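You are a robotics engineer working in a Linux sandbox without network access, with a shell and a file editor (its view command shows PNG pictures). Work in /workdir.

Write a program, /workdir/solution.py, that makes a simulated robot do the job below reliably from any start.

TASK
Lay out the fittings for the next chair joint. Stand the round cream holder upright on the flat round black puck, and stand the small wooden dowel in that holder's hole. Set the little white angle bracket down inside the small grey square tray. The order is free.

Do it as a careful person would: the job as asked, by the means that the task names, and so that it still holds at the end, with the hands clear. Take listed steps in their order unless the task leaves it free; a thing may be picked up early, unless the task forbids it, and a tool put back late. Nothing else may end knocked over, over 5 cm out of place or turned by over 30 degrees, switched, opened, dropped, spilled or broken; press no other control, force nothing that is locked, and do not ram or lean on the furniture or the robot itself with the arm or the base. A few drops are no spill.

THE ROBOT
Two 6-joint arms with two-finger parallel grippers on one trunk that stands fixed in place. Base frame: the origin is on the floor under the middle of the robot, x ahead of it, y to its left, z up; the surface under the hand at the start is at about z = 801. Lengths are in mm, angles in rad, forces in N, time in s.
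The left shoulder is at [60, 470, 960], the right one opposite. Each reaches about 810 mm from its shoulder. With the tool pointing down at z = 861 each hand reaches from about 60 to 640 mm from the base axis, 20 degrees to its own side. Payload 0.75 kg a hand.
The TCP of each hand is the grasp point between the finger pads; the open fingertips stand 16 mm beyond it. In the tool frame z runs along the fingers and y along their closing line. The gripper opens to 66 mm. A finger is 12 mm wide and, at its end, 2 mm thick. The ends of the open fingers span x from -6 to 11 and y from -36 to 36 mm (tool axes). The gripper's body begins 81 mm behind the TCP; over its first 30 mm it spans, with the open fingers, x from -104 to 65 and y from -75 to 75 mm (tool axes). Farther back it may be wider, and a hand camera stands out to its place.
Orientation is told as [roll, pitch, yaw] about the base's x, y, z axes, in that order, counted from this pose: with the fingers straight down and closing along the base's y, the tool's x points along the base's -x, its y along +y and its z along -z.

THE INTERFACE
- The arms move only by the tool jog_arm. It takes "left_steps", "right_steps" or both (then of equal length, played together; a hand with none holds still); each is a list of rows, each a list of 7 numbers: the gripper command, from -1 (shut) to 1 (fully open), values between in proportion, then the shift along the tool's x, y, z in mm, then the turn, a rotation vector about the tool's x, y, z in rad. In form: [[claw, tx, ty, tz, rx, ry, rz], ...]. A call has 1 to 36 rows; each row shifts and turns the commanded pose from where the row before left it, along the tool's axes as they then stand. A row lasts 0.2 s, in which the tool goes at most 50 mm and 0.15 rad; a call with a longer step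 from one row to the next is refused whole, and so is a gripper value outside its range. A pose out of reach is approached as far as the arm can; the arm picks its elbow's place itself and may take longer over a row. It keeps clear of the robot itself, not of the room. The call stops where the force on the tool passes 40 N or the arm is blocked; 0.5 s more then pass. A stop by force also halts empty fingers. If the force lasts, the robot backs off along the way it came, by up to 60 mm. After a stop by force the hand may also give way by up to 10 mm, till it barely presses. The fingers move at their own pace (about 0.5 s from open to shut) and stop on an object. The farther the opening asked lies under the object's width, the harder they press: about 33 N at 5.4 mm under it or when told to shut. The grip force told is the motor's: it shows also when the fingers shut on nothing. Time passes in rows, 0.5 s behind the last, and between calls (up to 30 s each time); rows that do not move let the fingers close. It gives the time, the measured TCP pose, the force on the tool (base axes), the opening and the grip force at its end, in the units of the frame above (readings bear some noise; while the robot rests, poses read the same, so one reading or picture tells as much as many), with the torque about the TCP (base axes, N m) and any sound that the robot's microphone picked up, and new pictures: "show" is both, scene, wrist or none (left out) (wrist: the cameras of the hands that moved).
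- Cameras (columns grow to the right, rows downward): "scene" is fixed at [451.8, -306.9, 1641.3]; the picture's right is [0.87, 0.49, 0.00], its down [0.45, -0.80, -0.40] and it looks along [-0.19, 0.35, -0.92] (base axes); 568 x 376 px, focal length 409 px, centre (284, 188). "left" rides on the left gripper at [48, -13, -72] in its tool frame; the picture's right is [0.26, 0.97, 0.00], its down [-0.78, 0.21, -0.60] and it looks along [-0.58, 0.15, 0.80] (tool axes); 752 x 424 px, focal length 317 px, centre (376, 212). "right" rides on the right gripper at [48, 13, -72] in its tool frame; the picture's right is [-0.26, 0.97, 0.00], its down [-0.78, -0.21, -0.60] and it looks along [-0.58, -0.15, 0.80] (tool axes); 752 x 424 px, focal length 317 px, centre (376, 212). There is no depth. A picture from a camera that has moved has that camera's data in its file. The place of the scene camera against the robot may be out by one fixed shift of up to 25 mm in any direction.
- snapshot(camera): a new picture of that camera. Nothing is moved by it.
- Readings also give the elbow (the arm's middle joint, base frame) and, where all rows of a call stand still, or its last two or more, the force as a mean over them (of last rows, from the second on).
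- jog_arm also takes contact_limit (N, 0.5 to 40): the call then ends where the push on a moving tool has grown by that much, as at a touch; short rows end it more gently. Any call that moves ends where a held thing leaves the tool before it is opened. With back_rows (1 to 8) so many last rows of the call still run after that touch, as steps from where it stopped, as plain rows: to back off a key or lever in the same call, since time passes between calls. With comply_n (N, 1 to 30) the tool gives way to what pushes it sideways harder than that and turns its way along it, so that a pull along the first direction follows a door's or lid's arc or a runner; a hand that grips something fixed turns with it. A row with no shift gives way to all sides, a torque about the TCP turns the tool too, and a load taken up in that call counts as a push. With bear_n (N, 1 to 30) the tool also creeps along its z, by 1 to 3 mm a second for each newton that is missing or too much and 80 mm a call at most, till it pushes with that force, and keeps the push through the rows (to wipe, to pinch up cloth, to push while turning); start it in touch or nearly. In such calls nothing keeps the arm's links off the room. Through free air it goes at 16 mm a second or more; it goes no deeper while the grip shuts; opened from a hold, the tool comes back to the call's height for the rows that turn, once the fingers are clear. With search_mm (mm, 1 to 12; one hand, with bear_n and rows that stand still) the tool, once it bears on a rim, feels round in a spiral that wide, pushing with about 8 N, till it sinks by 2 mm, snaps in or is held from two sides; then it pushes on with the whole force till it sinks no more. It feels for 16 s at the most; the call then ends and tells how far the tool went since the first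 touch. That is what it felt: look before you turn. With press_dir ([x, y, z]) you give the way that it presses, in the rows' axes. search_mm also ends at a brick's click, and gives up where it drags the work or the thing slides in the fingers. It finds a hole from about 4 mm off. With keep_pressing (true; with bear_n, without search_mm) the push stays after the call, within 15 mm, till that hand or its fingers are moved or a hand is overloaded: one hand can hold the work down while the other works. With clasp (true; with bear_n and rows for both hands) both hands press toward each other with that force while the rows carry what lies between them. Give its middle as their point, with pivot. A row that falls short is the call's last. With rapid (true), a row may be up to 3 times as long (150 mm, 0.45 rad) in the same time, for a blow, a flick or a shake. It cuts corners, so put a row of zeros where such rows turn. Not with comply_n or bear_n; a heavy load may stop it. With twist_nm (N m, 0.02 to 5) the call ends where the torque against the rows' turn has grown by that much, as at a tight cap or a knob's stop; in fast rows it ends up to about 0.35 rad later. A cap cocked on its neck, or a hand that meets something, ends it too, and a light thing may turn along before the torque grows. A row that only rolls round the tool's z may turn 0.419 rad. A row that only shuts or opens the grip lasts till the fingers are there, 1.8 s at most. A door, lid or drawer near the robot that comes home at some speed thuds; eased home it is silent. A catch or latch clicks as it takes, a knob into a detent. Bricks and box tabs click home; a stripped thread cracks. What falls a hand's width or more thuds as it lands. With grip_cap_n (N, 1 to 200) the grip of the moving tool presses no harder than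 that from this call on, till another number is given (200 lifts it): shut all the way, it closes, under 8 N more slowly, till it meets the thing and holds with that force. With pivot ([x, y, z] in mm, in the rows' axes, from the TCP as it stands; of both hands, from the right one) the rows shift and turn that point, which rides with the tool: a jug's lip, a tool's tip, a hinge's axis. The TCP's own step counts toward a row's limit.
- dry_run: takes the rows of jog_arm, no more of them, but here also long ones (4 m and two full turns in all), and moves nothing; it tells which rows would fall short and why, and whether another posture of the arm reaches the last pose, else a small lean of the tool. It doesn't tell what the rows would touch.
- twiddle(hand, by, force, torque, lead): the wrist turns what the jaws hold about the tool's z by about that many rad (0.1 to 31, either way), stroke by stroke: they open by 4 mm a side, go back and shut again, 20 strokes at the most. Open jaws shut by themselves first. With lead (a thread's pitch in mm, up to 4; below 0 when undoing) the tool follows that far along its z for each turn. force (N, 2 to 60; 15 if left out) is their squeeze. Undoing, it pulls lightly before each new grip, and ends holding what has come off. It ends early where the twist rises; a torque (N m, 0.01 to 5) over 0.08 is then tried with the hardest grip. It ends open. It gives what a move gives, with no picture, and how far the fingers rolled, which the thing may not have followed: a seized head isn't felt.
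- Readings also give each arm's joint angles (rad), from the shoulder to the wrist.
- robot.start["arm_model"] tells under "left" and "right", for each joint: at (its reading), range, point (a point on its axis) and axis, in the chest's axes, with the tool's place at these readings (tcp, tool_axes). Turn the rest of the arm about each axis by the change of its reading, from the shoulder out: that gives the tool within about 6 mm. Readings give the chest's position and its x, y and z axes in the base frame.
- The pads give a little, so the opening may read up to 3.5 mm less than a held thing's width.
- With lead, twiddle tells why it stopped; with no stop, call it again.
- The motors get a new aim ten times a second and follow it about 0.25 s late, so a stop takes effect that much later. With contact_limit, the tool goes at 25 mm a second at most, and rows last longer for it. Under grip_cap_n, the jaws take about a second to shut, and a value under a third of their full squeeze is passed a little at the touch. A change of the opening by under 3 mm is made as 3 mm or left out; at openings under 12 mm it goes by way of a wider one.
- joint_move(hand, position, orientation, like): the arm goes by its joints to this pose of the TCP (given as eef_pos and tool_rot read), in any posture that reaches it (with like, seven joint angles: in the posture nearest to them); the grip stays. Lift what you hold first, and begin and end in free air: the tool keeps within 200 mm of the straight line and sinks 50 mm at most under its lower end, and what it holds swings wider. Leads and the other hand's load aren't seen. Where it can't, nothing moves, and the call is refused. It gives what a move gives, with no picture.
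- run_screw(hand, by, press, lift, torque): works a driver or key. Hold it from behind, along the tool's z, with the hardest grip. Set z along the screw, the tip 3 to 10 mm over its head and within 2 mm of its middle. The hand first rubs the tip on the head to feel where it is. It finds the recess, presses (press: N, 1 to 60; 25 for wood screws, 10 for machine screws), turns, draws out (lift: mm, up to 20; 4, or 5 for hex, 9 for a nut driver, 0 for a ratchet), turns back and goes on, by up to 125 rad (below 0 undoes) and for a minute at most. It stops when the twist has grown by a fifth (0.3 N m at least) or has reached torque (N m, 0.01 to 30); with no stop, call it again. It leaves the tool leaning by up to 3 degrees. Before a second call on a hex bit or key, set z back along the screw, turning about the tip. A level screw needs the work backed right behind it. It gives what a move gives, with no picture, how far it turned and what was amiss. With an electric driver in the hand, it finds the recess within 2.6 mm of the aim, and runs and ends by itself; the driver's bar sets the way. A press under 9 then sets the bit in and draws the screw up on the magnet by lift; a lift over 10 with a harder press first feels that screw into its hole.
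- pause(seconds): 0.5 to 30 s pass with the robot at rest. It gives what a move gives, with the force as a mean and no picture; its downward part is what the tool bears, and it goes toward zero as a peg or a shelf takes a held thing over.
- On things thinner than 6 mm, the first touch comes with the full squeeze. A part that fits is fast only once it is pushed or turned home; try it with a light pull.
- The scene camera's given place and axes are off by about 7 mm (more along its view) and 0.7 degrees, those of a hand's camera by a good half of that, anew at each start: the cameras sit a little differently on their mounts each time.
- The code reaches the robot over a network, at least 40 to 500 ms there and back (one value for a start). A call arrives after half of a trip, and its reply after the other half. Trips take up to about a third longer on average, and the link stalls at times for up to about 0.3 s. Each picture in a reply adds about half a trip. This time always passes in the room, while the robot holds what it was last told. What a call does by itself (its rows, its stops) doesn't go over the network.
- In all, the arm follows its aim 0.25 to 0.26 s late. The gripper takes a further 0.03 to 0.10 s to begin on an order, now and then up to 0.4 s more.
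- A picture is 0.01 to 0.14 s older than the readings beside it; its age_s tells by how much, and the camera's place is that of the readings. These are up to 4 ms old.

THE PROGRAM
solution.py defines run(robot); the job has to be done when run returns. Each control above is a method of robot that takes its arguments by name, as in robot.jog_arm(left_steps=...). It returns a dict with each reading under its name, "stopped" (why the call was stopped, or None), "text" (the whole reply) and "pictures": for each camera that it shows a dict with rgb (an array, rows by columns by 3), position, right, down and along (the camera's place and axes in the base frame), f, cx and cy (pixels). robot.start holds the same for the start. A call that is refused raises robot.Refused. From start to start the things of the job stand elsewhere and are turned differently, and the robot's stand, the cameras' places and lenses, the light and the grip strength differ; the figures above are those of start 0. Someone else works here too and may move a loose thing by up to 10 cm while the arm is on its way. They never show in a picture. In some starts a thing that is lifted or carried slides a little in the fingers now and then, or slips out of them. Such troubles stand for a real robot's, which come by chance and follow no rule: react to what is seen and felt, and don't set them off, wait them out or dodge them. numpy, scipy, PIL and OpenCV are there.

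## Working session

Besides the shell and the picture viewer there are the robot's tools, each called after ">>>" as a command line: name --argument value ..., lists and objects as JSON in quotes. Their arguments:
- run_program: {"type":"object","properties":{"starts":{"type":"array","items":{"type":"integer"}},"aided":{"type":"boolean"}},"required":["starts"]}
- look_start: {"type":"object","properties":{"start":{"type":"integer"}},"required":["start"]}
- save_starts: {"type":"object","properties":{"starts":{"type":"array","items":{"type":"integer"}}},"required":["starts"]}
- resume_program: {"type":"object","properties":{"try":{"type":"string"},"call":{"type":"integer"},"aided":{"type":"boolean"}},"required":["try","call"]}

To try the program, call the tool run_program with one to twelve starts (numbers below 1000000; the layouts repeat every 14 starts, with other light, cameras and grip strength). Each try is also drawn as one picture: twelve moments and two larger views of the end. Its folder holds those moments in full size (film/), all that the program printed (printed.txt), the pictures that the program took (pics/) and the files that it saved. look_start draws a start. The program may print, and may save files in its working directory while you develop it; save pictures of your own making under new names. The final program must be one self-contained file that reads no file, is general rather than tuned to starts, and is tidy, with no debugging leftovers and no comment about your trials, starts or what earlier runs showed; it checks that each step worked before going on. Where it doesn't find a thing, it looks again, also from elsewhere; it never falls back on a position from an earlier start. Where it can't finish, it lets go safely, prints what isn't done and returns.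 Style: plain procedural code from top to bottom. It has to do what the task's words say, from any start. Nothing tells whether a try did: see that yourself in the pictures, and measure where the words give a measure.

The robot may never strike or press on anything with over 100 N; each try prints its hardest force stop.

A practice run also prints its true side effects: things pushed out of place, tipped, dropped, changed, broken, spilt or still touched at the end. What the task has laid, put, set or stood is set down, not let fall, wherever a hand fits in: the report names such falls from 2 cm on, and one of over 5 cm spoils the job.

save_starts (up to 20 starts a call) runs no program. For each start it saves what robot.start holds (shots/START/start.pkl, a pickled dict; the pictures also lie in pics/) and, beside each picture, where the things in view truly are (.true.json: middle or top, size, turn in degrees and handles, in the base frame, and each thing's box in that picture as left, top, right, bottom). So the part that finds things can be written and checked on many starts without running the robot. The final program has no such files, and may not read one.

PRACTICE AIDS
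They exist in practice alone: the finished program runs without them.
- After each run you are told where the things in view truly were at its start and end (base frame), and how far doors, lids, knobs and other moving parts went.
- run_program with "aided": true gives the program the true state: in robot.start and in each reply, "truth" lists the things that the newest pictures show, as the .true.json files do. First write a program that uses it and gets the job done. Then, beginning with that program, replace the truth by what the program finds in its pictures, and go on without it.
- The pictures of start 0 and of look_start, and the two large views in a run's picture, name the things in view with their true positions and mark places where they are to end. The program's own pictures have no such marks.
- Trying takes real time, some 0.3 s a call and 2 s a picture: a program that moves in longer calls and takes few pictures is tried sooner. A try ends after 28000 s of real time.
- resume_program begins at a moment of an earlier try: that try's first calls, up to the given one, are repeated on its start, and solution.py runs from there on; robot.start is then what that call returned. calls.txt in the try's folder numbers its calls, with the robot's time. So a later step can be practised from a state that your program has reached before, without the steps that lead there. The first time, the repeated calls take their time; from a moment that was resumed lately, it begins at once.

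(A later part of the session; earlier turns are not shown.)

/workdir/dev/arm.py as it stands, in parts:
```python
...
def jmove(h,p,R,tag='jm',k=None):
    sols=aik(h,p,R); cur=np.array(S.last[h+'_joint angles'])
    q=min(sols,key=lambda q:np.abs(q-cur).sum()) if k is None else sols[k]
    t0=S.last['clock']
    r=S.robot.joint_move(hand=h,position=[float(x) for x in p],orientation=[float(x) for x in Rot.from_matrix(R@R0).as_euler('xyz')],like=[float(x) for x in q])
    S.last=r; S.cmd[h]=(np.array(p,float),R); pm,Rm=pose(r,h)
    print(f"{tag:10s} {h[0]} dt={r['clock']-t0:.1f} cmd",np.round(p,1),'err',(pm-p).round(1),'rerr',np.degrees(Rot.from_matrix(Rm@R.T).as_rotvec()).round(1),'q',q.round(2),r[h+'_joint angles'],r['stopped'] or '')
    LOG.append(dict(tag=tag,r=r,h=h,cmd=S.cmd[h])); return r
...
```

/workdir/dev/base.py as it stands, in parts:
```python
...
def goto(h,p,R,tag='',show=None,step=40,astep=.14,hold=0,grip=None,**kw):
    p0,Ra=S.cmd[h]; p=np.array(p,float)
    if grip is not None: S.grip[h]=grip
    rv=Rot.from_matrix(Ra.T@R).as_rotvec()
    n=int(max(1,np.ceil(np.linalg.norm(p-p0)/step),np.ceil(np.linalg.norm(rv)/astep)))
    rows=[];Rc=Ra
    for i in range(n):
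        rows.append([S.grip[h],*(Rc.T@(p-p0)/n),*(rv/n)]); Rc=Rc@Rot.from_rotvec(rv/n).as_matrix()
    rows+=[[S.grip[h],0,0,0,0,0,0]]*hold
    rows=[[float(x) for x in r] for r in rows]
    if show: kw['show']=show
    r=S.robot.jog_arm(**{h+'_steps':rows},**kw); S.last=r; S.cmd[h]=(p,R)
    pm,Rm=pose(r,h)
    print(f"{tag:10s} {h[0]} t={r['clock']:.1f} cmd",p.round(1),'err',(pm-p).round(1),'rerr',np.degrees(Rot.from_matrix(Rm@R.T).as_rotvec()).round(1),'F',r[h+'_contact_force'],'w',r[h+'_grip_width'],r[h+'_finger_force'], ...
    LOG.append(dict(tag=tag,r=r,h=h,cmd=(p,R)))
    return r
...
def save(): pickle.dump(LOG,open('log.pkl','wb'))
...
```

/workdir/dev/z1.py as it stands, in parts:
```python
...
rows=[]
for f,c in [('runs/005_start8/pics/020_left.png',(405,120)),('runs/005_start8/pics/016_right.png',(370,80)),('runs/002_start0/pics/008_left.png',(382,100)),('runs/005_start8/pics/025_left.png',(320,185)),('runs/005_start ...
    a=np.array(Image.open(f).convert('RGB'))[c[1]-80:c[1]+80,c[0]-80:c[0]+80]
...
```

View /workdir/m.png

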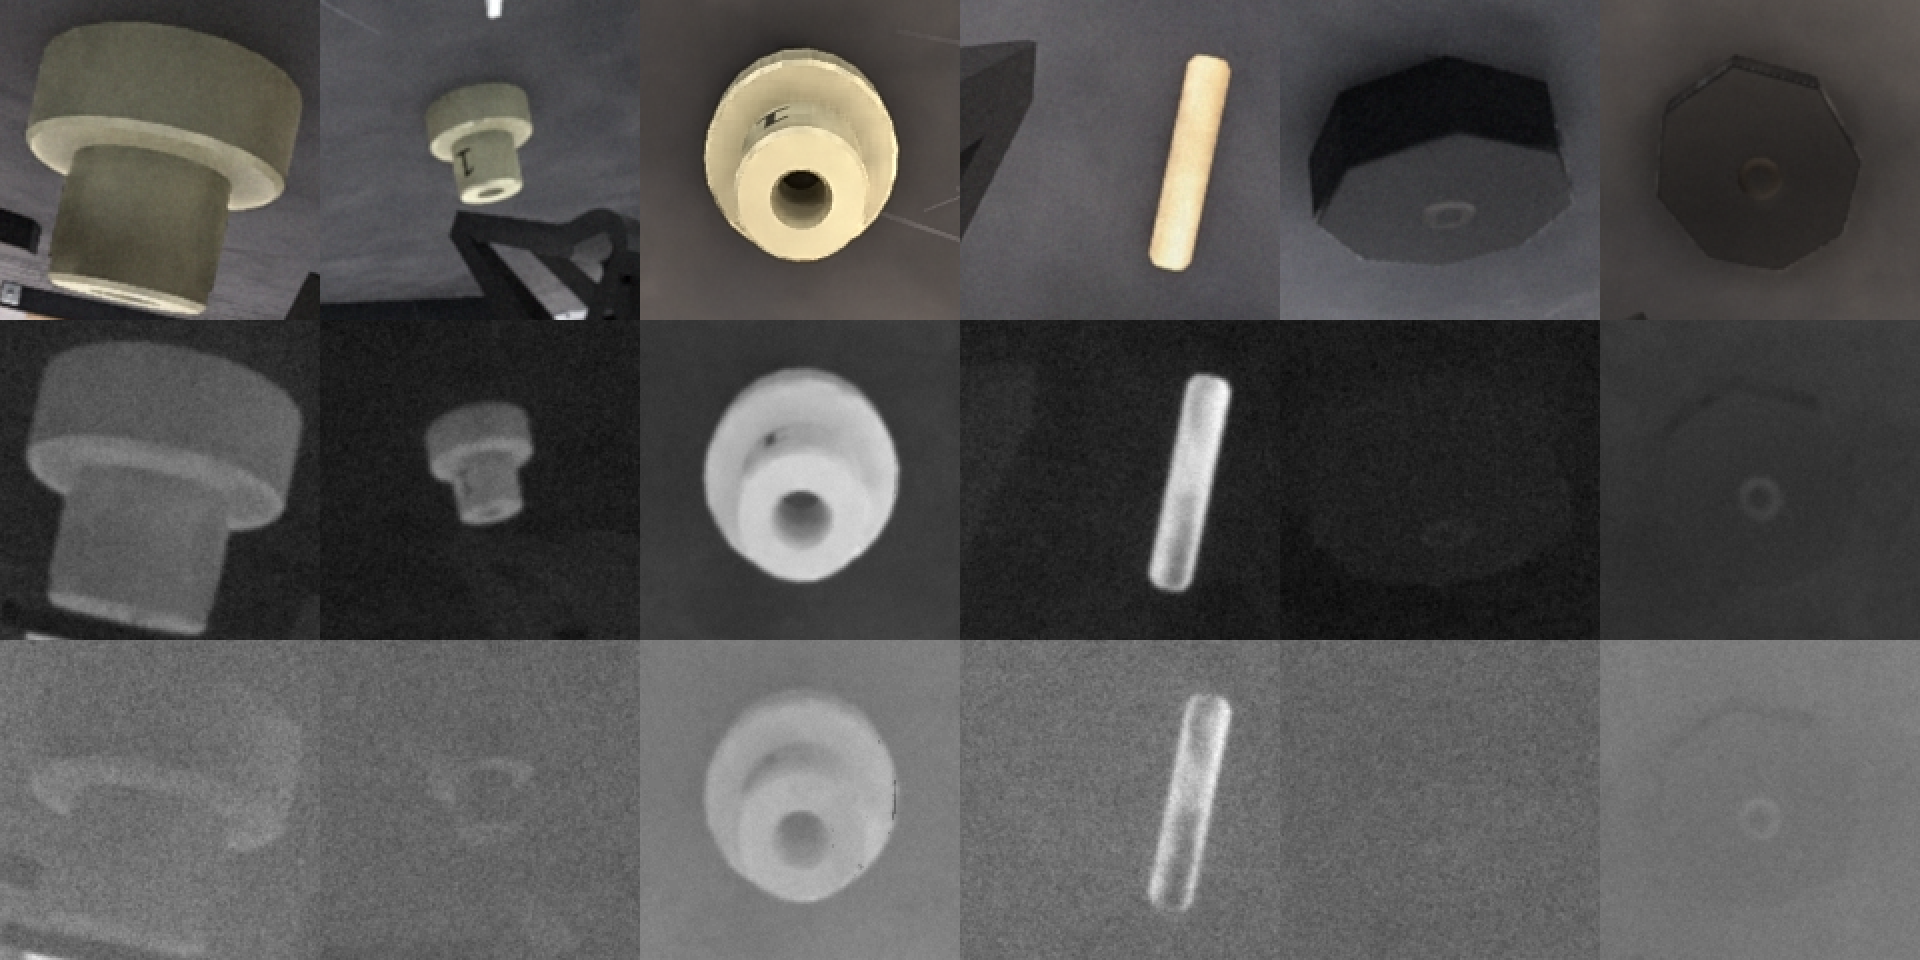

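```bash
cd /workdir; cat > dev/vis0.py <<'EOF'
import numpy as np, cv2
from scipy.spatial.transform import Rotation as Rot
def rot(v): return cv2.Rodrigues(np.asarray(v,float))[0]
def cam_of(pic):
    R=np.array([pic['right'],pic['down'],pic['along']],float).T
    u,_,v=np.linalg.svd(R)
    return dict(p=np.array(pic['position'],float),R=u@v,f=pic['f'],c=np.array([pic['cx'],pic['cy']])-0.5,rgb=pic['rgb'])
def project(cam,P):
    X=(np.asarray(P)-cam['p'])@cam['R']
    return cam['f']*X[...,:2]/np.maximum(X[...,2:],1)+cam['c']
def lathe(profile,n=40):
    a=np.arange(n)*2*np.pi/n
    return np.vstack([np.c_[r*np.cos(a),r*np.sin(a),np.full(n,z)] for r,z in profile])
def box(x,y,z): return np.array([[a,b,c] for a in x for b in y for c in z],float)
def outline(cam,parts,R,t,step=3.):
    hulls=[]
    for V in parts:
        W=V@R.T+t; uv=project(cam,W)
        i=cv2.convexHull(uv.astype(np.float32),returnPoints=False)[:,0]
        a=uv[i]; e=np.roll(a,-1,0)-a; L=np.linalg.norm(e,axis=1)+1e-9
        n=np.c_[e[:,1],-e[:,0]]/L[:,None]
        hulls.append((W[i],a,n,L))
    P=[];N=[]
    for k,(W,a,n,L) in enumerate(hulls):
        cum=np.r_[0,np.cumsum(L)]; s=np.arange(.5*step,cum[-1],step); j=np.searchsorted(cum,s)-1
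        p=W[j]+((s-cum[j])/L[j])[:,None]*(np.roll(W,-1,0)[j]-W[j]); uv=project(cam,p); keep=np.ones(len(p),bool)
        for m,(_,b,nb,_) in enumerate(hulls):
            if m!=k: keep&=((uv+n[j]*1.5)@nb.T-(b*nb).sum(1)).max(1)>0
        P.append(p[keep]);N.append(n[j][keep])
    return np.vstack(P),np.vstack(N)
def edges(feat,uv,n,span):
    s=np.arange(-span-1,span+1.01,.5)
    xy=(uv[:,None]+s[None,:,None]*n[:,None]).astype(np.float32)
    prof=cv2.remap(feat,xy[...,0],xy[...,1],cv2.INTER_CUBIC,borderMode=cv2.BORDER_REPLICATE)
    g=prof[:,:-2]-prof[:,2:]; s=s[1:-1]
    k=1+np.argmax((g*np.exp(-.5*(s/span)**2))[:,1:-1],1); r=np.arange(len(k))
    a,b,c=g[r,k-1],g[r,k],g[r,k+1]
    return s[k]+.5*np.clip(.5*(c-a)/np.maximum(2*b-a-c,1e-6),-1,1),b
def features(rgb):
    b=rgb.astype(np.float32)
    return cv2.GaussianBlur((b[...,0]+b[...,1])/2-b[...,2],(0,0),1.0), cv2.GaussianBlur(b.mean(2),(0,0),.8)
def draw(img,cam,parts,R,t,col=(255,0,0),sc=1):
    P,N=outline(cam,parts,R,t,2)
    for u in (project(cam,P)+.5)*sc:
        if 0<=u[0]<img.shape[1] and 0<=u[1]<img.shape[0]: img[int(u[1]),int(u[0])]=col
EOF
cat > dev/geo1.py <<'EOF'
import pickle,json,sys
from vis0 import *
from PIL import Image
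from scipy.optimize import least_squares
np.set_printoptions(linewidth=200,suppress=True,precision=2)
def load(f):
    d=json.load(open(f+'.json')); d['rgb']=np.array(Image.open(f+'.png').convert('RGB')); return cam_of(d)
def holder(g):
    rf,hf,rn,c1,c2=21.25,*g
    return [lathe([(rf-c1,0),(rf,c1),(rf,hf-c1),(rf-c1,hf)]),lathe([(rn,hf),(rn,35-c2),(rn-c2,35)])]
views=[('../runs/005_start8/pics/'+n,[421,15,801]) for n in ['012_left','020_left','015_right','016_right']]+[('../runs/002_start0/pics/'+n,[322,64,801]) for n in ['008_left','051_left']]
cams=[load(v[0]) for v in views]; F=[features(c['rgb'])[0] for c in cams]
g=np.array([14,11.5,.7,.7]); X=[np.r_[v[1],0,0].astype(float) for v in views]
def pose(x): return rot([x[3],x[4],0]),x[:3]
for it,span in enumerate([30,20,12,8,5,3,3,2,2,2]):
    obs=[]
    for c,f,x in zip(cams,F,X):
        P,N=outline(c,holder(g),*pose(x)); uv=project(c,P); ok=(uv>4).all(1)&(uv<[747,419]).all(1)
        d,w=edges(f,uv[ok],N[ok],span); obs.append((uv[ok]+d[:,None]*N[ok])[w>.4*np.median(w)])
    def sdf(c,parts,R,t,q):
        o=[]
        for V in parts:
            uv=project(c,V@R.T+t); a=uv[cv2.convexHull(uv.astype(np.float32),returnPoints=False)[:,0]]; e=np.roll(a,-1,0)-a; n=np.c_[e[:,1],-e[:,0]]/np.linalg.norm(e,axis=1)[:,None]
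            o.append((q@n.T-(a*n).sum(1)).max(1))
        return np.min(o,0)
    def res(z):
        gg=z[:4] if it>3 else g
        return np.concatenate([sdf(c,holder(gg),*pose(z[4+5*i:9+5*i]),obs[i]) for i,c in enumerate(cams)]+[z[7::5]*10,z[8::5]*10])
    s=least_squares(res,np.r_[g,np.ravel(X)],loss='cauchy',f_scale=span/4,diff_step=None,x_scale='jac'); g=s.x[:4] if it>3 else g; X=s.x[4:].reshape(-1,5)
print(g,np.median(abs(s.fun)))
ims=[]
for c,x,v in zip(cams,X,views):
    R,t=pose(x); E=R.T
    print(v[0][-9:],'app',x[:3]-v[1],'tilt',np.degrees(x[3:]),'cam err', np.array(v[1])-E@(t-c['p'])-c['p'])
    im=cv2.resize(c['rgb'],None,fx=3,fy=3,interpolation=cv2.INTER_CUBIC); draw(im,c,holder(g),R,t,sc=3); u=(project(c,t+[0,0,17])*3).astype(int); im=np.pad(im,((300,300),(300,300),(0,0))); ims.append(im[u[1]+50:u[1]+550,u[0]+50:u[0]+550])
Image.fromarray(np.vstack([np.hstack(ims[:3]),np.hstack(ims[3:])])).save('../m.png')
EOF
cd dev; time python3 geo1.py
```

```text
[13.19 12.84  0.    0.09] 0.345396292245141
/012_left app [ 5.41  7.36 -1.22] tilt [-0.37 -4.33] cam err [ 0.15 -7.84  8.76]
/020_left app [5.24 7.21 4.1 ] tilt [  0.32 -12.85] cam err [ 5.78 -6.93 17.9 ]
015_right app [  0.07 -15.06   5.05] tilt [0.35 1.38] cam err [-3.07 15.81 -8.03]
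016_right app [ -0.63 -13.76   2.51] tilt [0.99 1.56] cam err [-2.39 15.66 -3.86]
/008_left app [-2.56  0.18 11.56] tilt [-0.   -1.23] cam err [  5.88  -0.19 -10.65]
/051_left app [-1.05 -4.68 11.44] tilt [ 0.13 -0.86] cam err [  3.3    5.03 -11.53]
real	0m6.330s
user	0m10.474s
sys	0m0.224s
```

View /workdir/m.png

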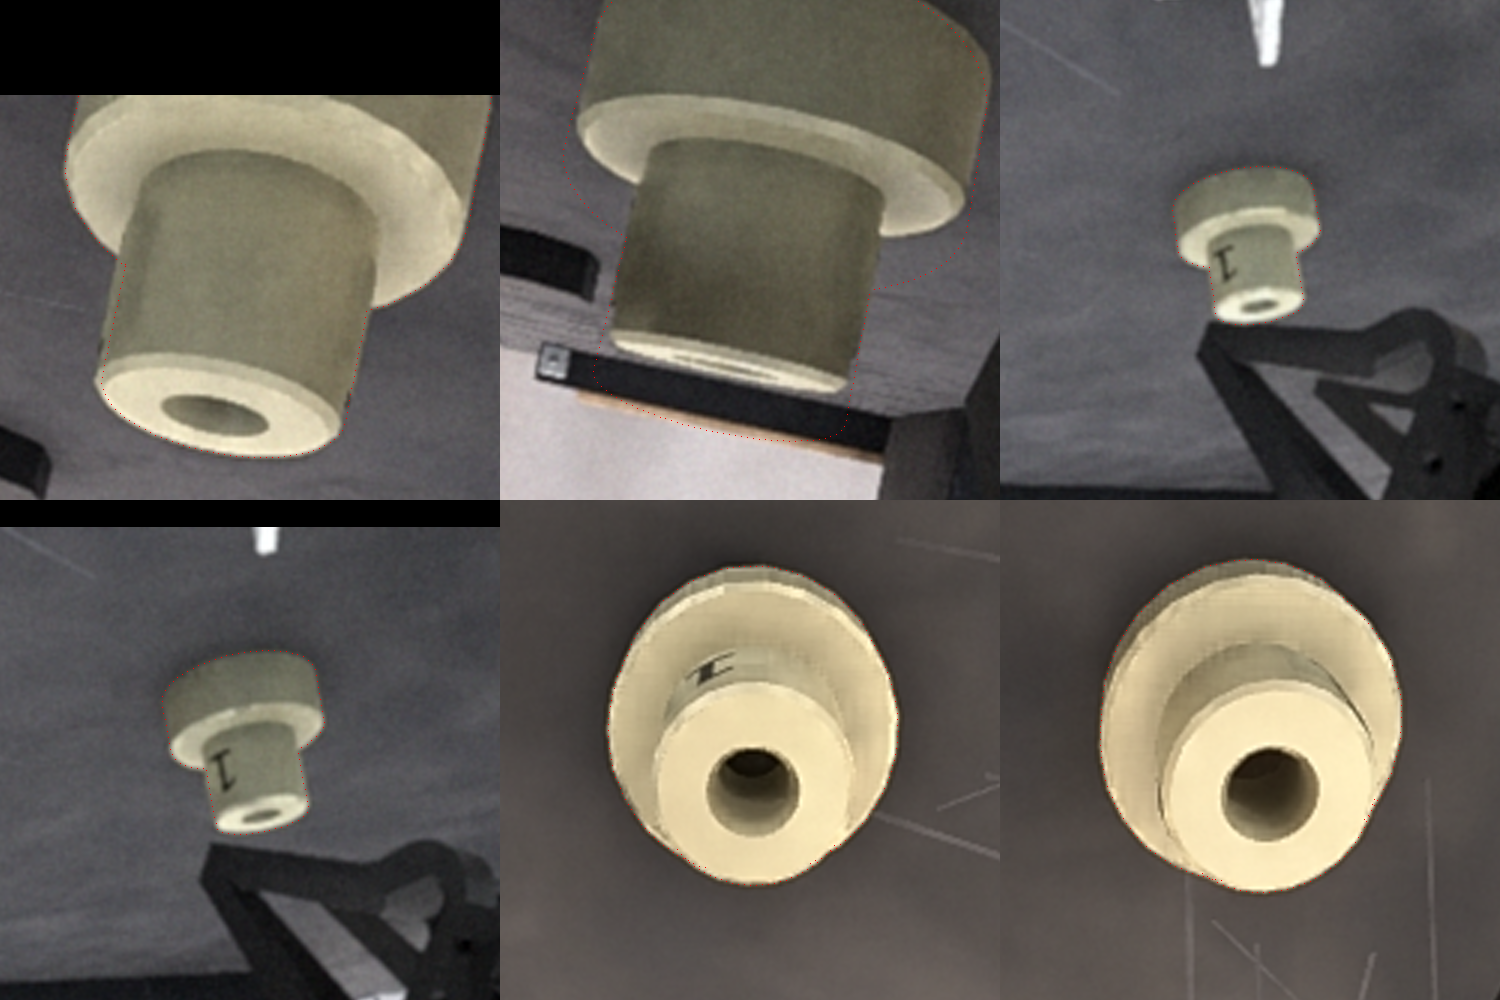

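```bash
cd /workdir; cat > dev/z2.py <<'EOF'
import numpy as np,cv2
from PIL import Image
out=[]
for f in ['runs/005_start8/pics/002_left.png','runs/005_start8/pics/006_left.png','runs/005_start8/pics/029_right.png','runs/005_start8/pics/034_right.png']:
    a=np.array(Image.open(f).convert('RGB'))[100:424,130:630]
    a=np.clip(a*1.8,0,255).astype(np.uint8); a=cv2.resize(a,None,fx=2,fy=2,interpolation=cv2.INTER_CUBIC)
    for x in range(150,630,50): cv2.line(a,((x-130)*2,0),((x-130)*2,12),(0,255,0)); cv2.putText(a,str(x),((x-130)*2+2,22),0,.4,(0,255,0))
    for y in range(150,424,50):
        cv2.putText(a,str(y),(2,(y-100)*2),0,.4,(0,255,0))
        for x in range(150,630,50): cv2.drawMarker(a,((x-130)*2,(y-100)*2),(0,255,0),0,5)
    out.append(a)
Image.fromarray(np.vstack([np.hstack(out[:2]),np.hstack(out[2:])])).save('m.png')
EOF
python3 dev/z2.py; cd dev; python3 -c "
import pickle,numpy as np
from base import pose
from vis0 import *
np.set_printoptions(suppress=True,precision=4)
for s in [0,1,8]:
  r=pickle.load(open(f'../shots/{s}/start.pkl','rb'))
  for h in ['left','right']:
    p,R=pose(r,h); c=cam_of(r['pictures'][h]); print(h,(c['p']-p)@R,(R.T@c['R'])[:,2],(R.T@c['R'])[:,0], project(c,p+np.array([[6,33,16],[-6,33,16],[6,-33,16],[-6,-33,16]])@R.T).round().tolist())
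"
```

```text
left [ 48.1634 -12.0011 -72.6965] [-0.577   0.1514  0.8026] [0.2545 0.9671 0.0005] [[477.0, 177.0], [462.0, 207.0], [269.0, 128.0], [267.0, 163.0]]
right [ 48.9387  12.3876 -72.8447] [-0.5768 -0.1539  0.8022] [-0.258   0.9661 -0.0001] [[481.0, 130.0], [484.0, 165.0], [275.0, 180.0], [290.0, 208.0]]
left [ 48.7348 -13.3715 -72.5946] [-0.5775  0.1543  0.8017] [0.2585 0.966  0.0003] [[480.0, 180.0], [464.0, 209.0], [273.0, 130.0], [270.0, 165.0]]
right [ 47.7624  13.0032 -72.5095] [-0.5779 -0.1514  0.8019] [-0.2549  0.967  -0.0012] [[478.0, 127.0], [481.0, 163.0], [270.0, 177.0], [286.0, 206.0]]
left [ 48.8353 -12.8752 -72.5407] [-0.5758  0.1519  0.8034] [ 0.2541  0.9672 -0.0007] [[479.0, 180.0], [463.0, 209.0], [272.0, 131.0], [269.0, 166.0]]
right [ 48.2937  11.8532 -72.2985] [-0.5758 -0.1519  0.8033] [-0.2562  0.9666 -0.0008] [[483.0, 129.0], [485.0, 164.0], [274.0, 179.0], [290.0, 208.0]]
```

View /workdir/m.png

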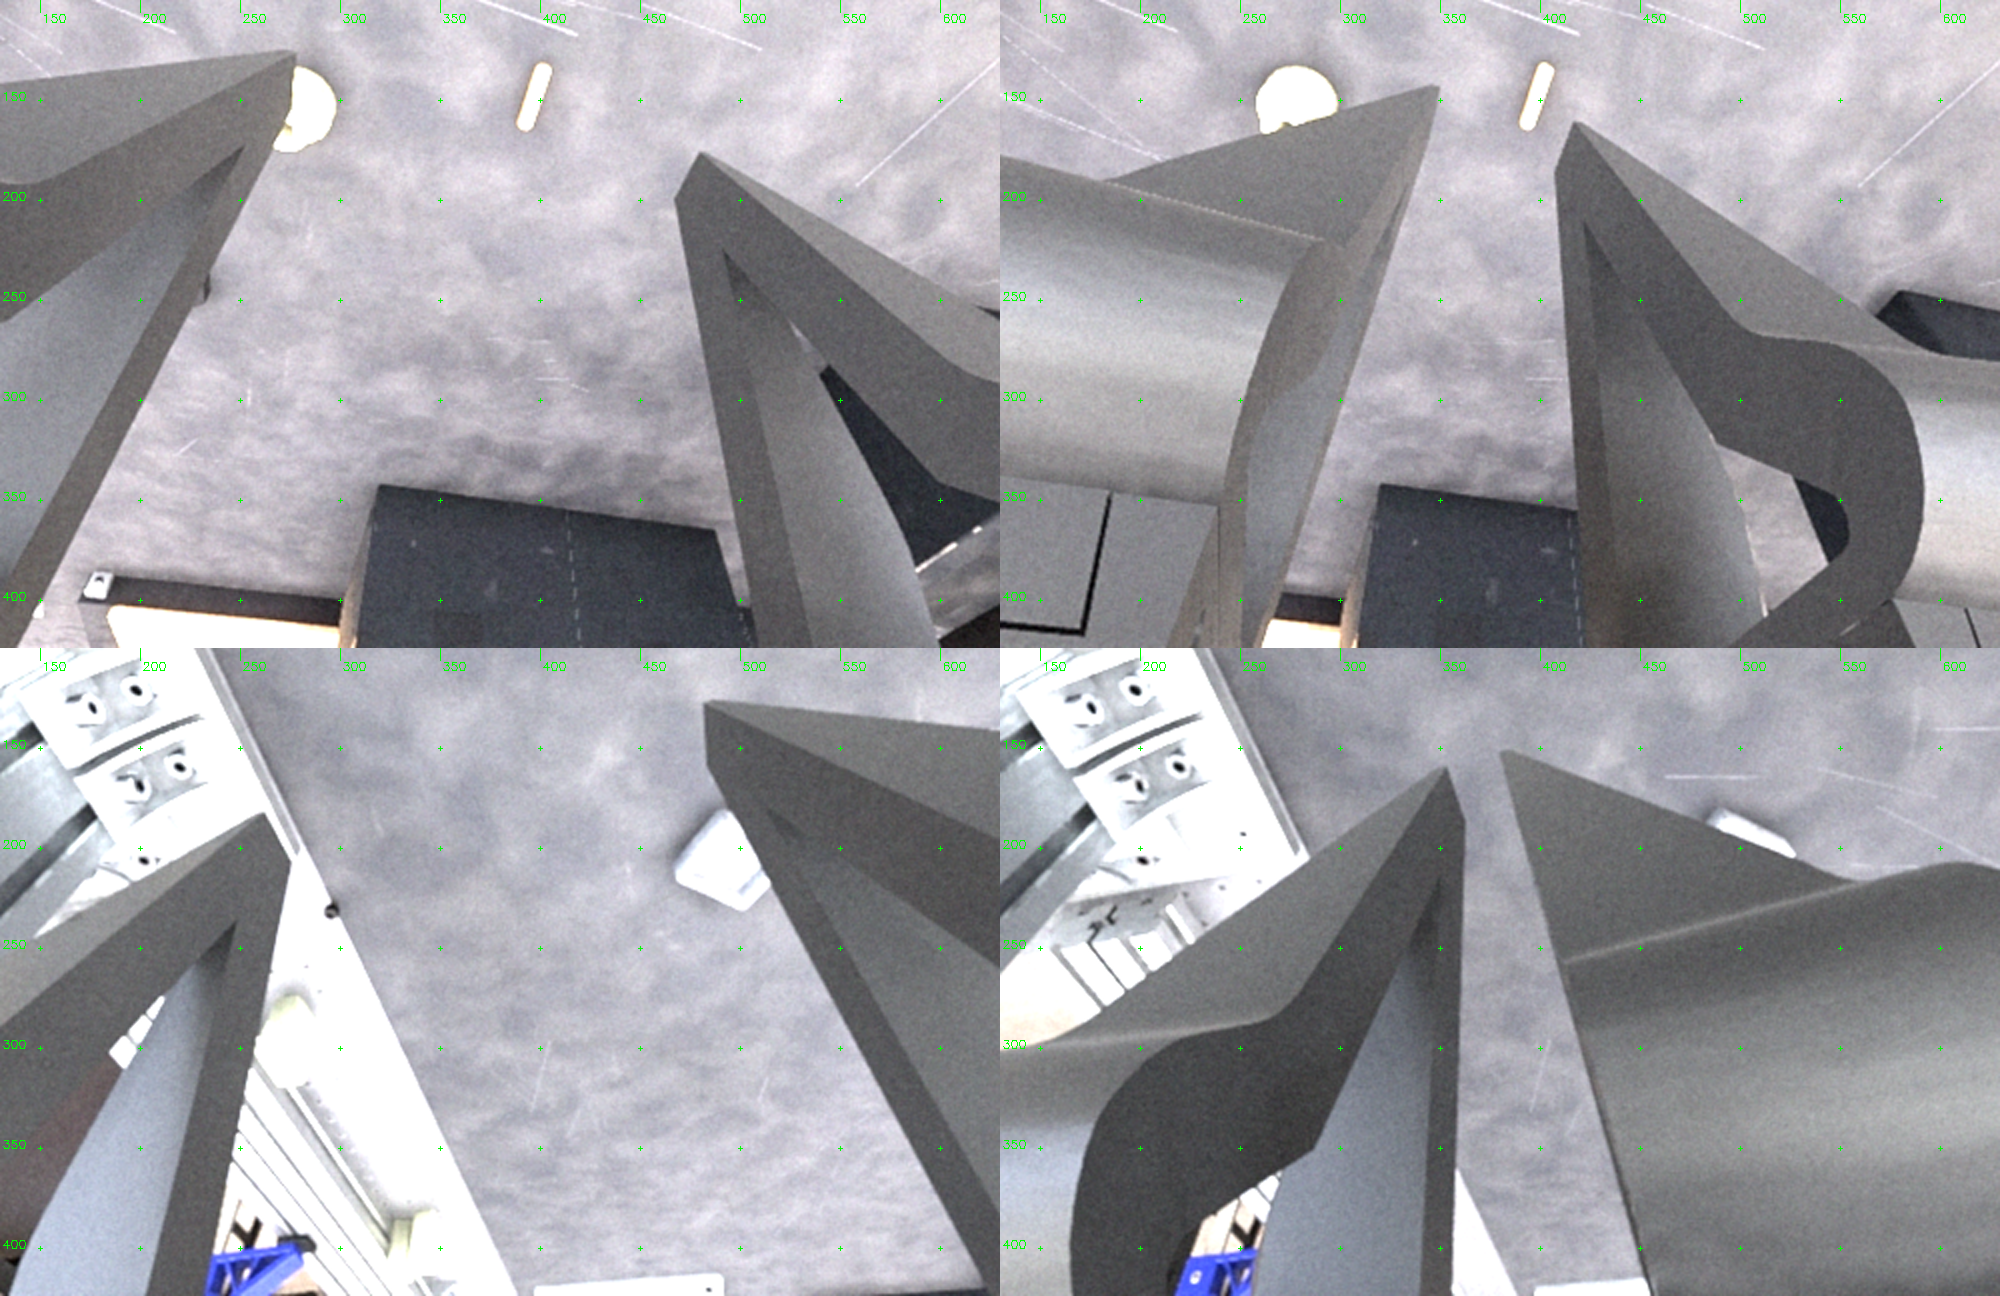

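```bash
cd /workdir; cat > dev/geo2.py <<'EOF'
import pickle,json,sys
from vis0 import *
from base import pose
from PIL import Image
from scipy.optimize import least_squares
np.set_printoptions(linewidth=200,suppress=True,precision=2)
V=[]
def tc(r,h):
    p,R=pose(r,h); c=cam_of(r['pictures'][h]); c['p']=(c['p']-p)@R; c['R']=R.T@c['R']; return c
for s in range(20):
    r=pickle.load(open(f'../shots/{s}/start.pkl','rb'))
    for h in ['left','right']: V.append((tc(r,h),r[h+'_grip_width'],len(V)))
for e in pickle.load(open('../runs/005_start8/log.pkl','rb')):
    if e['tag']=='fing' and e['r'][e['h']+'_grip_width']>5: V.append((tc(e['r'],e['h']),e['r'][e['h']+'_grip_width'],16+(e['h']=='right')))
def finger(g,w):
    a0,a1,zt,th,b0,b1,T,y0=g
    F=np.vstack([box([a0,a1],[0,th],[zt]),box([b0,b1],[0,T],[-25])])+[0,w/2+y0,0]
    return [F,F*[1,-1,1]]
g=np.array([-5,6,16,1.5,-15,19,17,0.]); X=np.zeros((40,6))
def cc(c,x): return dict(c,p=c['p']+x[:3],R=rot(x[3:]/100)@c['R'])
I=np.eye(3);Z=np.zeros(3)
F=[-features(v[0]['rgb'])[1] for v in V]
def sdf(c,parts,q):
    o=[]
    for P in parts:
        uv=project(c,P); a=uv[cv2.convexHull(uv.astype(np.float32),returnPoints=False)[:,0]]; e=np.roll(a,-1,0)-a; n=np.c_[e[:,1],-e[:,0]]/np.linalg.norm(e,axis=1)[:,None]
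        o.append((q@n.T-(a*n).sum(1)).max(1))
    return np.min(o,0)
from scipy.sparse import lil_matrix
for it,span in enumerate([20,14,8,5,3,2]):
    obs=[]
    for (c,w,k),f in zip(V,F):
        c=cc(c,X[k]); P,N=outline(c,finger(g,w),I,Z,4); uv=project(c,P); ok=(uv>4).all(1)&(uv<[747,419]).all(1)&(P[:,2]>-15)
        d,ww=edges(f,uv[ok],N[ok],span); obs.append((uv[ok]+d[:,None]*N[ok])[ww>.3*np.median(ww)])
    def res(z):
        x=z[8:].reshape(40,6)
        return np.concatenate([sdf(cc(c,x[k]),finger(z[:8],w),o) for (c,w,k),o in zip(V,obs)]+[(x*[.3,.3,.3,2,2,2]).ravel()])
    n=sum(map(len,obs)); Sp=lil_matrix((n+240,248),dtype=int); Sp[:n,:8]=1; i=0
    for (c,w,k),o in zip(V,obs): Sp[i:i+len(o),8+6*k:14+6*k]=1; i+=len(o)
    for j in range(240): Sp[n+j,8+j]=1
    s=least_squares(res,np.r_[g,X.ravel()],loss='soft_l1',f_scale=span/4,jac_sparsity=Sp,x_scale='jac',max_nfev=25); g=s.x[:8]; X=s.x[8:].reshape(40,6)
    print(g,np.median(abs(s.fun)))
print(X.mean(0),X.std(0)); print(X[:8]); print(X[16:18])
ims=[]
for i in [0,3,16,17,43,48]:
    c,w,k=V[i]; im=cv2.resize(np.clip(c['rgb']*1.6,0,255).astype(np.uint8),None,fx=1,fy=1); draw(im,cc(c,X[k]),finger(g,w),I,Z); ims.append(im)
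Image.fromarray(np.vstack([np.hstack(ims[:3]),np.hstack(ims[3:])])).save('../m.png')
EOF
cd dev; time python3 geo2.py
```

```text
[ -2.56   6.92  18.75  -1.99 -13.91  17.89  13.23   2.43] 0.5560436354548415
[ -2.42   7.06   8.89  -2.09 -11.94  15.58   9.91   2.37] 0.44882347916095
[ -2.73   6.93  13.66  -2.1  -12.95  16.91   9.88   2.3 ] 0.35896708654098575
[ -2.72   6.99  12.18  -2.31 -13.22  16.42   9.95   2.52] 0.2812315311099596
[ -2.7    7.1   11.57  -2.32 -13.19  16.11  10.5    2.49] 0.21153396925745938
[ -2.7    7.15  10.84  -2.28 -13.02  15.79  10.94   2.43] 0.1685866826880158
[ 0.27 -0.28 -3.92 -0.08 -1.54  0.27] [3.11 2.56 5.76 1.78 4.18 0.99]
[[ -4.21  -0.81   4.37   1.28   0.     0.27]
 [ -1.24   2.42  -4.94  -1.82  -0.75   0.25]
 [  1.42  -0.72  -7.07   0.49   0.28   0.13]
 [ -2.82  -2.14   0.39   0.15  -0.47   4.53]
 [  4.96  -2.57 -13.8   -0.09  -0.98  -0.01]
 [  3.83   2.38  -5.74  -0.18   1.13  -0.43]
 [ -3.52   1.22   2.32   0.81  -0.01  -0.05]
 [ -1.22  -1.13  -6.95  -0.91   0.16  -0.28]]
[[ 1.33  0.7  -9.26  1.7   0.16  0.44]
 [-1.5  -0.05 -1.49 -1.71  0.66 -0.23]]
real	0m17.817s
user	0m17.617s
sys	0m0.336s
```

View /workdir/m.png

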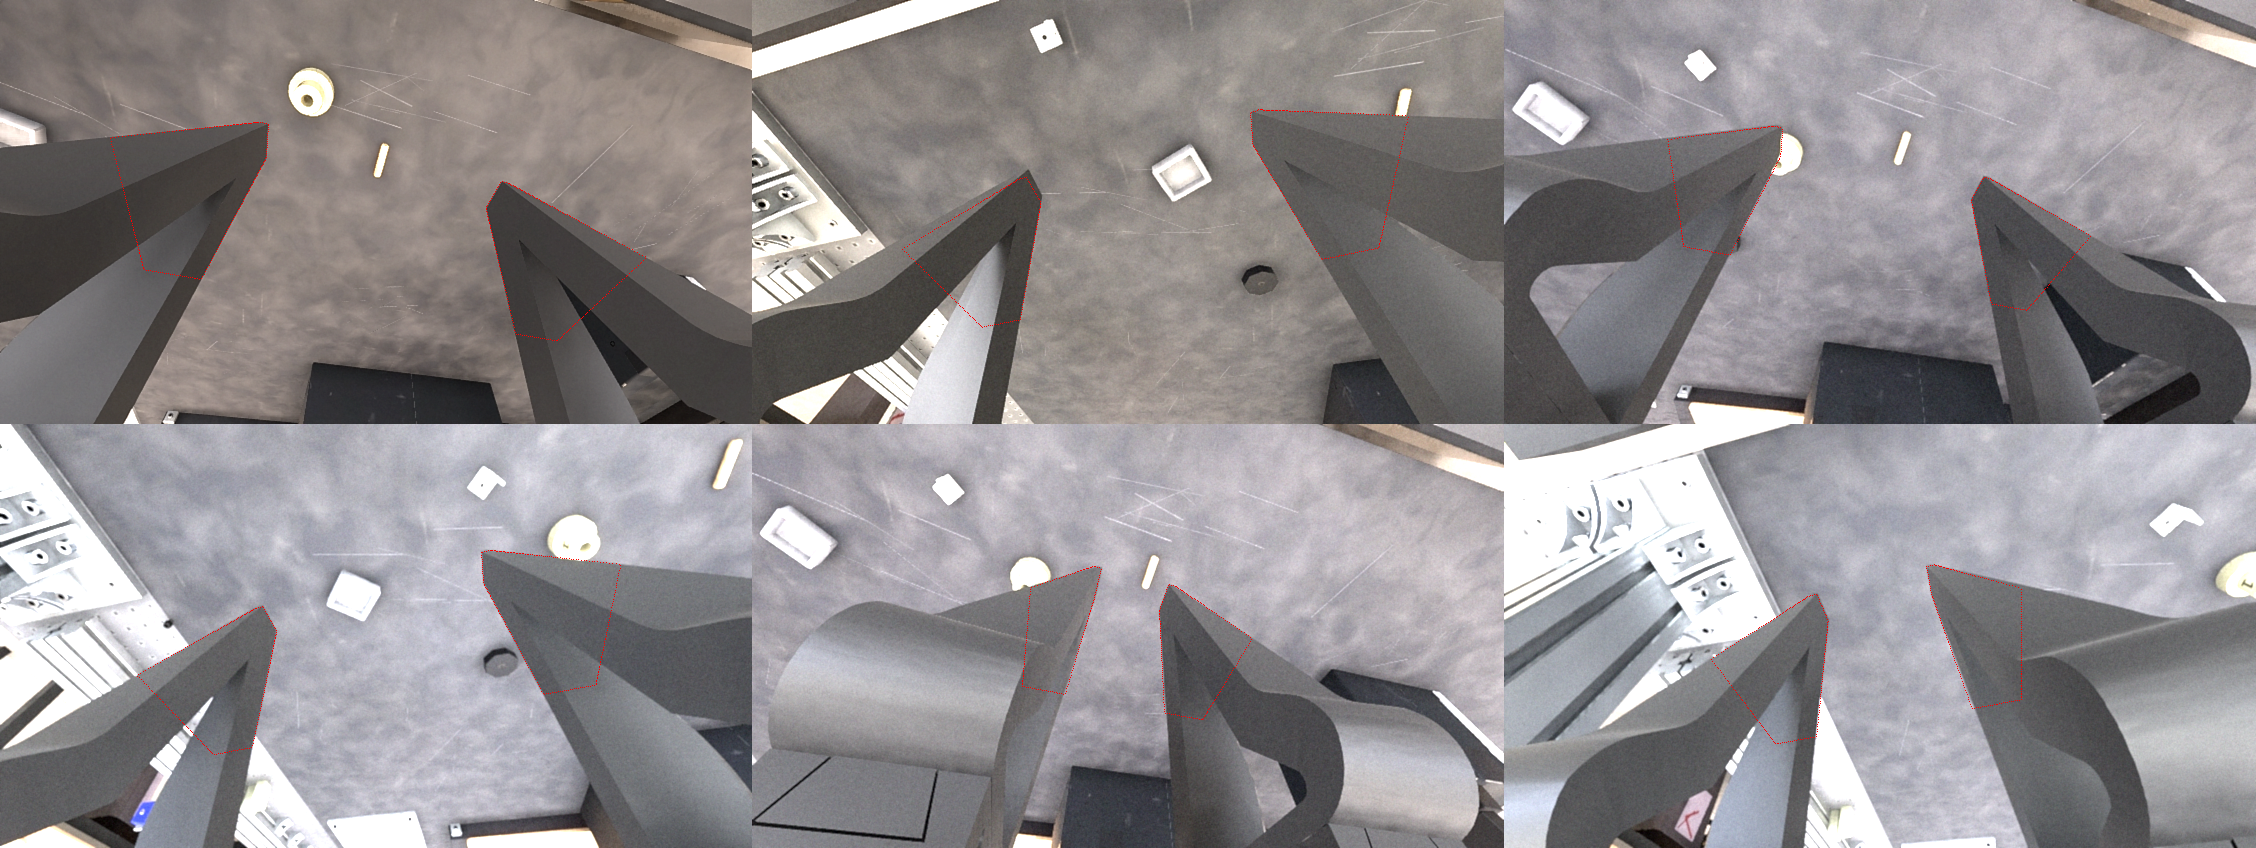

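```bash
cd /workdir/dev; python3 - <<'EOF'
s=open('geo2.py').read()
s=s.replace("a0,a1,zt,th,b0,b1,T,y0=g","a0,a1,zt,th,b0,b1,T,y0=g; zt=16; th=abs(th)")
s=s.replace("g=np.array([-5,6,16,1.5,-15,19,17,0.])","g=np.array([-3,7,16,2.,-14.5,17.5,14.5,0.])")
s=s.replace("for it,span in enumerate([20,14,8,5,3,2]):","""for i in range(40):
    c,w,k=V[i]; P,N=outline(c,finger(g,w),I,Z,5); ok=P[:,2]>-15; P=P[ok];N=N[ok]
    G=np.array(np.meshgrid(np.arange(-9,9.1,.6),np.arange(-9,9.1,.6),np.arange(-15,15.1,1))).reshape(3,-1).T@c['R'].T
    uv=project(c,P[None]-G[:,None]).astype(np.float32); N=N.astype(np.float32)
    sm=lambda u:cv2.remap(F[i],u[...,0],u[...,1],cv2.INTER_LINEAR)
    sc=np.clip(sm(uv-2.5*N)-sm(uv+2.5*N),-5,15).mean(1); X[i,:3]=G[sc.argmax()]
for it,span in enumerate([5,4,3,3,2,2]):""")
s=s.replace("[(x*[.3,.3,.3,2,2,2]).ravel()]","[(x*[.15,.15,.1,1.5,1.5,1.5]).ravel()]").replace("max_nfev=25","max_nfev=60")
s=s.replace("print(X[:8]); print(X[16:18])","print(np.array([X[i,:3]@V[i][0]['R'] for i in range(40)]).std(0)); print(X[:4]); print(X[16:18]);print(abs(X).max(0))")
open('geo2.py','w').write(s)
EOF
time python3 geo2.py
```

```text
[ -3.11   7.3   16.     0.97 -10.13  17.53  12.76   0.92] 0.21245082267080306
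[-3.02  7.22 16.    1.58 -9.86 17.98 11.67  0.89] 0.19104613073218957
[-2.94  7.33 16.    1.53 -9.79 18.03 11.71  0.84] 0.1679486943653713
[-2.92  7.36 16.    1.52 -9.74 18.06 11.69  0.83] 0.16093852825076738
[-2.87  7.4  16.    1.58 -9.7  18.07 11.75  0.78] 0.14232569074647472
[-2.85  7.42 16.    1.58 -9.68 18.08 11.8   0.78] 0.14043273143197865
[-0.06 -0.24 -1.89  0.01 -0.03  0.03] [2.96 3.48 4.68 2.98 0.7  1.11]
[3.34 2.27 5.07]
[[-3.07  1.58  7.53  3.58 -0.13  1.38]
 [-0.04 -0.39 -1.95 -4.3  -0.86 -0.94]
 [ 2.3   2.15 -4.24  2.91  0.56  1.34]
 [-1.86 -6.52  1.38 -1.96 -0.2   0.45]]
[[ 1.94  2.63 -6.41  3.44  0.64  1.16]
 [-0.82 -1.94  1.59 -3.45  1.05 -1.07]]
[ 7.97  6.79 12.79  4.3   1.5   2.17]
real	0m55.352s
user	0m53.403s
sys	0m2.679s
```

```bash
cd /workdir/dev; python3 - <<'EOF'
s=open('geo2.py').read()
s=s.replace("a0,a1,zt,th,b0,b1,T,y0=g; zt=16; th=abs(th)","a0,a1,y1,th,b0,b1,T,y0=g; zt=16; th=abs(th)")
s=s.replace("box([b0,b1],[0,T],[-25])","box([b0,b1],[y1,T],[-25])")
s=s.replace("g=np.array([-3,7,16,2.,-14.5,17.5,14.5,0.])","g=np.array([-3,7,0,1.6,-12,18,13,0.])")
s=s.replace("1.5,1.5,1.5]","4,4,4]").replace("[5,4,3,3,2,2]","[5,4,3,2,2]")
s+="\nprint(X[0::2].mean(0),X[1::2].mean(0)); np.save('X.npy',X)\n"
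open('geo2.py','w').write(s)
EOF
time python3 geo2.py
```

```text
[ -1.34   8.45   3.67   2.04 -15.37  17.51  17.85  -0.08] 0.16254860279760663
[ -1.32   8.58   3.86   1.87 -15.66  17.35  18.38  -0.07] 0.1403895411330751
[ -1.3    8.62   3.9    1.83 -15.7   17.29  18.56  -0.08] 0.12743875575678487
[ -1.27   8.67   3.91   1.82 -15.68  17.3   18.6   -0.08] 0.1205985901071358
[ -1.25   8.7    3.91   1.82 -15.66  17.33  18.59  -0.08] 0.12038532347314401
[-0.04 -0.2   1.05 -0.01 -0.03  0.05] [3.3  2.33 4.57 0.24 0.26 0.5 ]
[2.19 2.64 5.04]
[[-3.26 -1.92 10.5   0.15  0.05 -0.19]
 [-0.39  4.14  1.38 -0.23 -0.69  0.91]
 [ 2.64 -1.3  -0.94 -0.09  0.07 -0.01]
 [-1.85 -4.47  3.83 -0.04  0.01  1.24]]
[[ 2.7  -0.35 -2.82  0.73 -0.29  0.08]
 [-0.1   0.85  4.83 -0.82  0.14  0.1 ]]
[ 8.76  5.14 10.5   0.82  0.69  1.24]
[-0.64 -0.31  1.83  0.07 -0.07 -0.24] [ 0.56 -0.09  0.27 -0.08  0.01  0.35]
real	0m41.199s
user	0m39.269s
sys	0m2.758s
```

>>> save_starts --starts '[20,21,22,23,24,25,26,27,28,29,30,31,32,33,34,35,36,37,38,39]'

```text
shots/20: start.pkl, pics/000_scene.true.json, pics/000_right.true.json, pics/000_left.true.json
shots/21: start.pkl, pics/000_scene.true.json, pics/000_right.true.json, pics/000_left.true.json
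shots/22: start.pkl, pics/000_scene.true.json, pics/000_right.true.json, pics/000_left.true.json
shots/23: start.pkl, pics/000_scene.true.json, pics/000_right.true.json, pics/000_left.true.json
shots/24: start.pkl, pics/000_scene.true.json, pics/000_right.true.json, pics/000_left.true.json
shots/25: start.pkl, pics/000_scene.true.json, pics/000_right.true.json, pics/000_left.true.json
shots/26: start.pkl, pics/000_scene.true.json, pics/000_right.true.json, pics/000_left.true.json
shots/27: start.pkl, pics/000_scene.true.json, pics/000_right.true.json, pics/000_left.true.json
shots/28: start.pkl, pics/000_scene.true.json, pics/000_right.true.json, pics/000_left.true.json
shots/29: start.pkl, pics/000_scene.true.json, pics/000_right.true.json, pics/000_left.true.json
shots/30: start.pkl, pics/000_scene.true.json, pics/000_right.true.json, pics/000_left.true.json
shots/31: start.pkl, pics/000_scene.true.json, pics/000_right.true.json, pics/000_left.true.json
shots/32: start.pkl, pics/000_scene.true.json, pics/000_right.true.json, pics/000_left.true.json
shots/33: start.pkl, pics/000_scene.true.json, pics/000_right.true.json, pics/000_left.true.json
shots/34: start.pkl, pics/000_scene.true.json, pics/000_right.true.json, pics/000_left.true.json
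shots/35: start.pkl, pics/000_scene.true.json, pics/000_right.true.json, pics/000_left.true.json
shots/36: start.pkl, pics/000_scene.true.json, pics/000_right.true.json, pics/000_left.true.json
shots/37: start.pkl, pics/000_scene.true.json, pics/000_right.true.json, pics/000_left.true.json
shots/38: start.pkl, pics/000_scene.true.json, pics/000_right.true.json, pics/000_left.true.json
shots/39: start.pkl, pics/000_scene.true.json, pics/000_right.true.json, pics/000_left.true.json
```

>>> save_starts --starts '[40,41,42,43,44,45,46,47,48,49,50,51,52,53,54,55,56,57,58,59]'

```text
shots/40: start.pkl, pics/000_scene.true.json, pics/000_right.true.json, pics/000_left.true.json
shots/41: start.pkl, pics/000_scene.true.json, pics/000_right.true.json, pics/000_left.true.json
shots/42: start.pkl, pics/000_scene.true.json, pics/000_right.true.json, pics/000_left.true.json
shots/43: start.pkl, pics/000_scene.true.json, pics/000_right.true.json, pics/000_left.true.json
shots/44: start.pkl, pics/000_scene.true.json, pics/000_right.true.json, pics/000_left.true.json
shots/45: start.pkl, pics/000_scene.true.json, pics/000_right.true.json, pics/000_left.true.json
shots/46: start.pkl, pics/000_scene.true.json, pics/000_right.true.json, pics/000_left.true.json
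shots/47: start.pkl, pics/000_scene.true.json, pics/000_right.true.json, pics/000_left.true.json
shots/48: start.pkl, pics/000_scene.true.json, pics/000_right.true.json, pics/000_left.true.json
shots/49: start.pkl, pics/000_scene.true.json, pics/000_right.true.json, pics/000_left.true.json
shots/50: start.pkl, pics/000_scene.true.json, pics/000_right.true.json, pics/000_left.true.json
shots/51: start.pkl, pics/000_scene.true.json, pics/000_right.true.json, pics/000_left.true.json
shots/52: start.pkl, pics/000_scene.true.json, pics/000_right.true.json, pics/000_left.true.json
shots/53: start.pkl, pics/000_scene.true.json, pics/000_right.true.json, pics/000_left.true.json
shots/54: start.pkl, pics/000_scene.true.json, pics/000_right.true.json, pics/000_left.true.json
shots/55: start.pkl, pics/000_scene.true.json, pics/000_right.true.json, pics/000_left.true.json
shots/56: start.pkl, pics/000_scene.true.json, pics/000_right.true.json, pics/000_left.true.json
shots/57: start.pkl, pics/000_scene.true.json, pics/000_right.true.json, pics/000_left.true.json
shots/58: start.pkl, pics/000_scene.true.json, pics/000_right.true.json, pics/000_left.true.json
shots/59: start.pkl, pics/000_scene.true.json, pics/000_right.true.json, pics/000_left.true.json
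```

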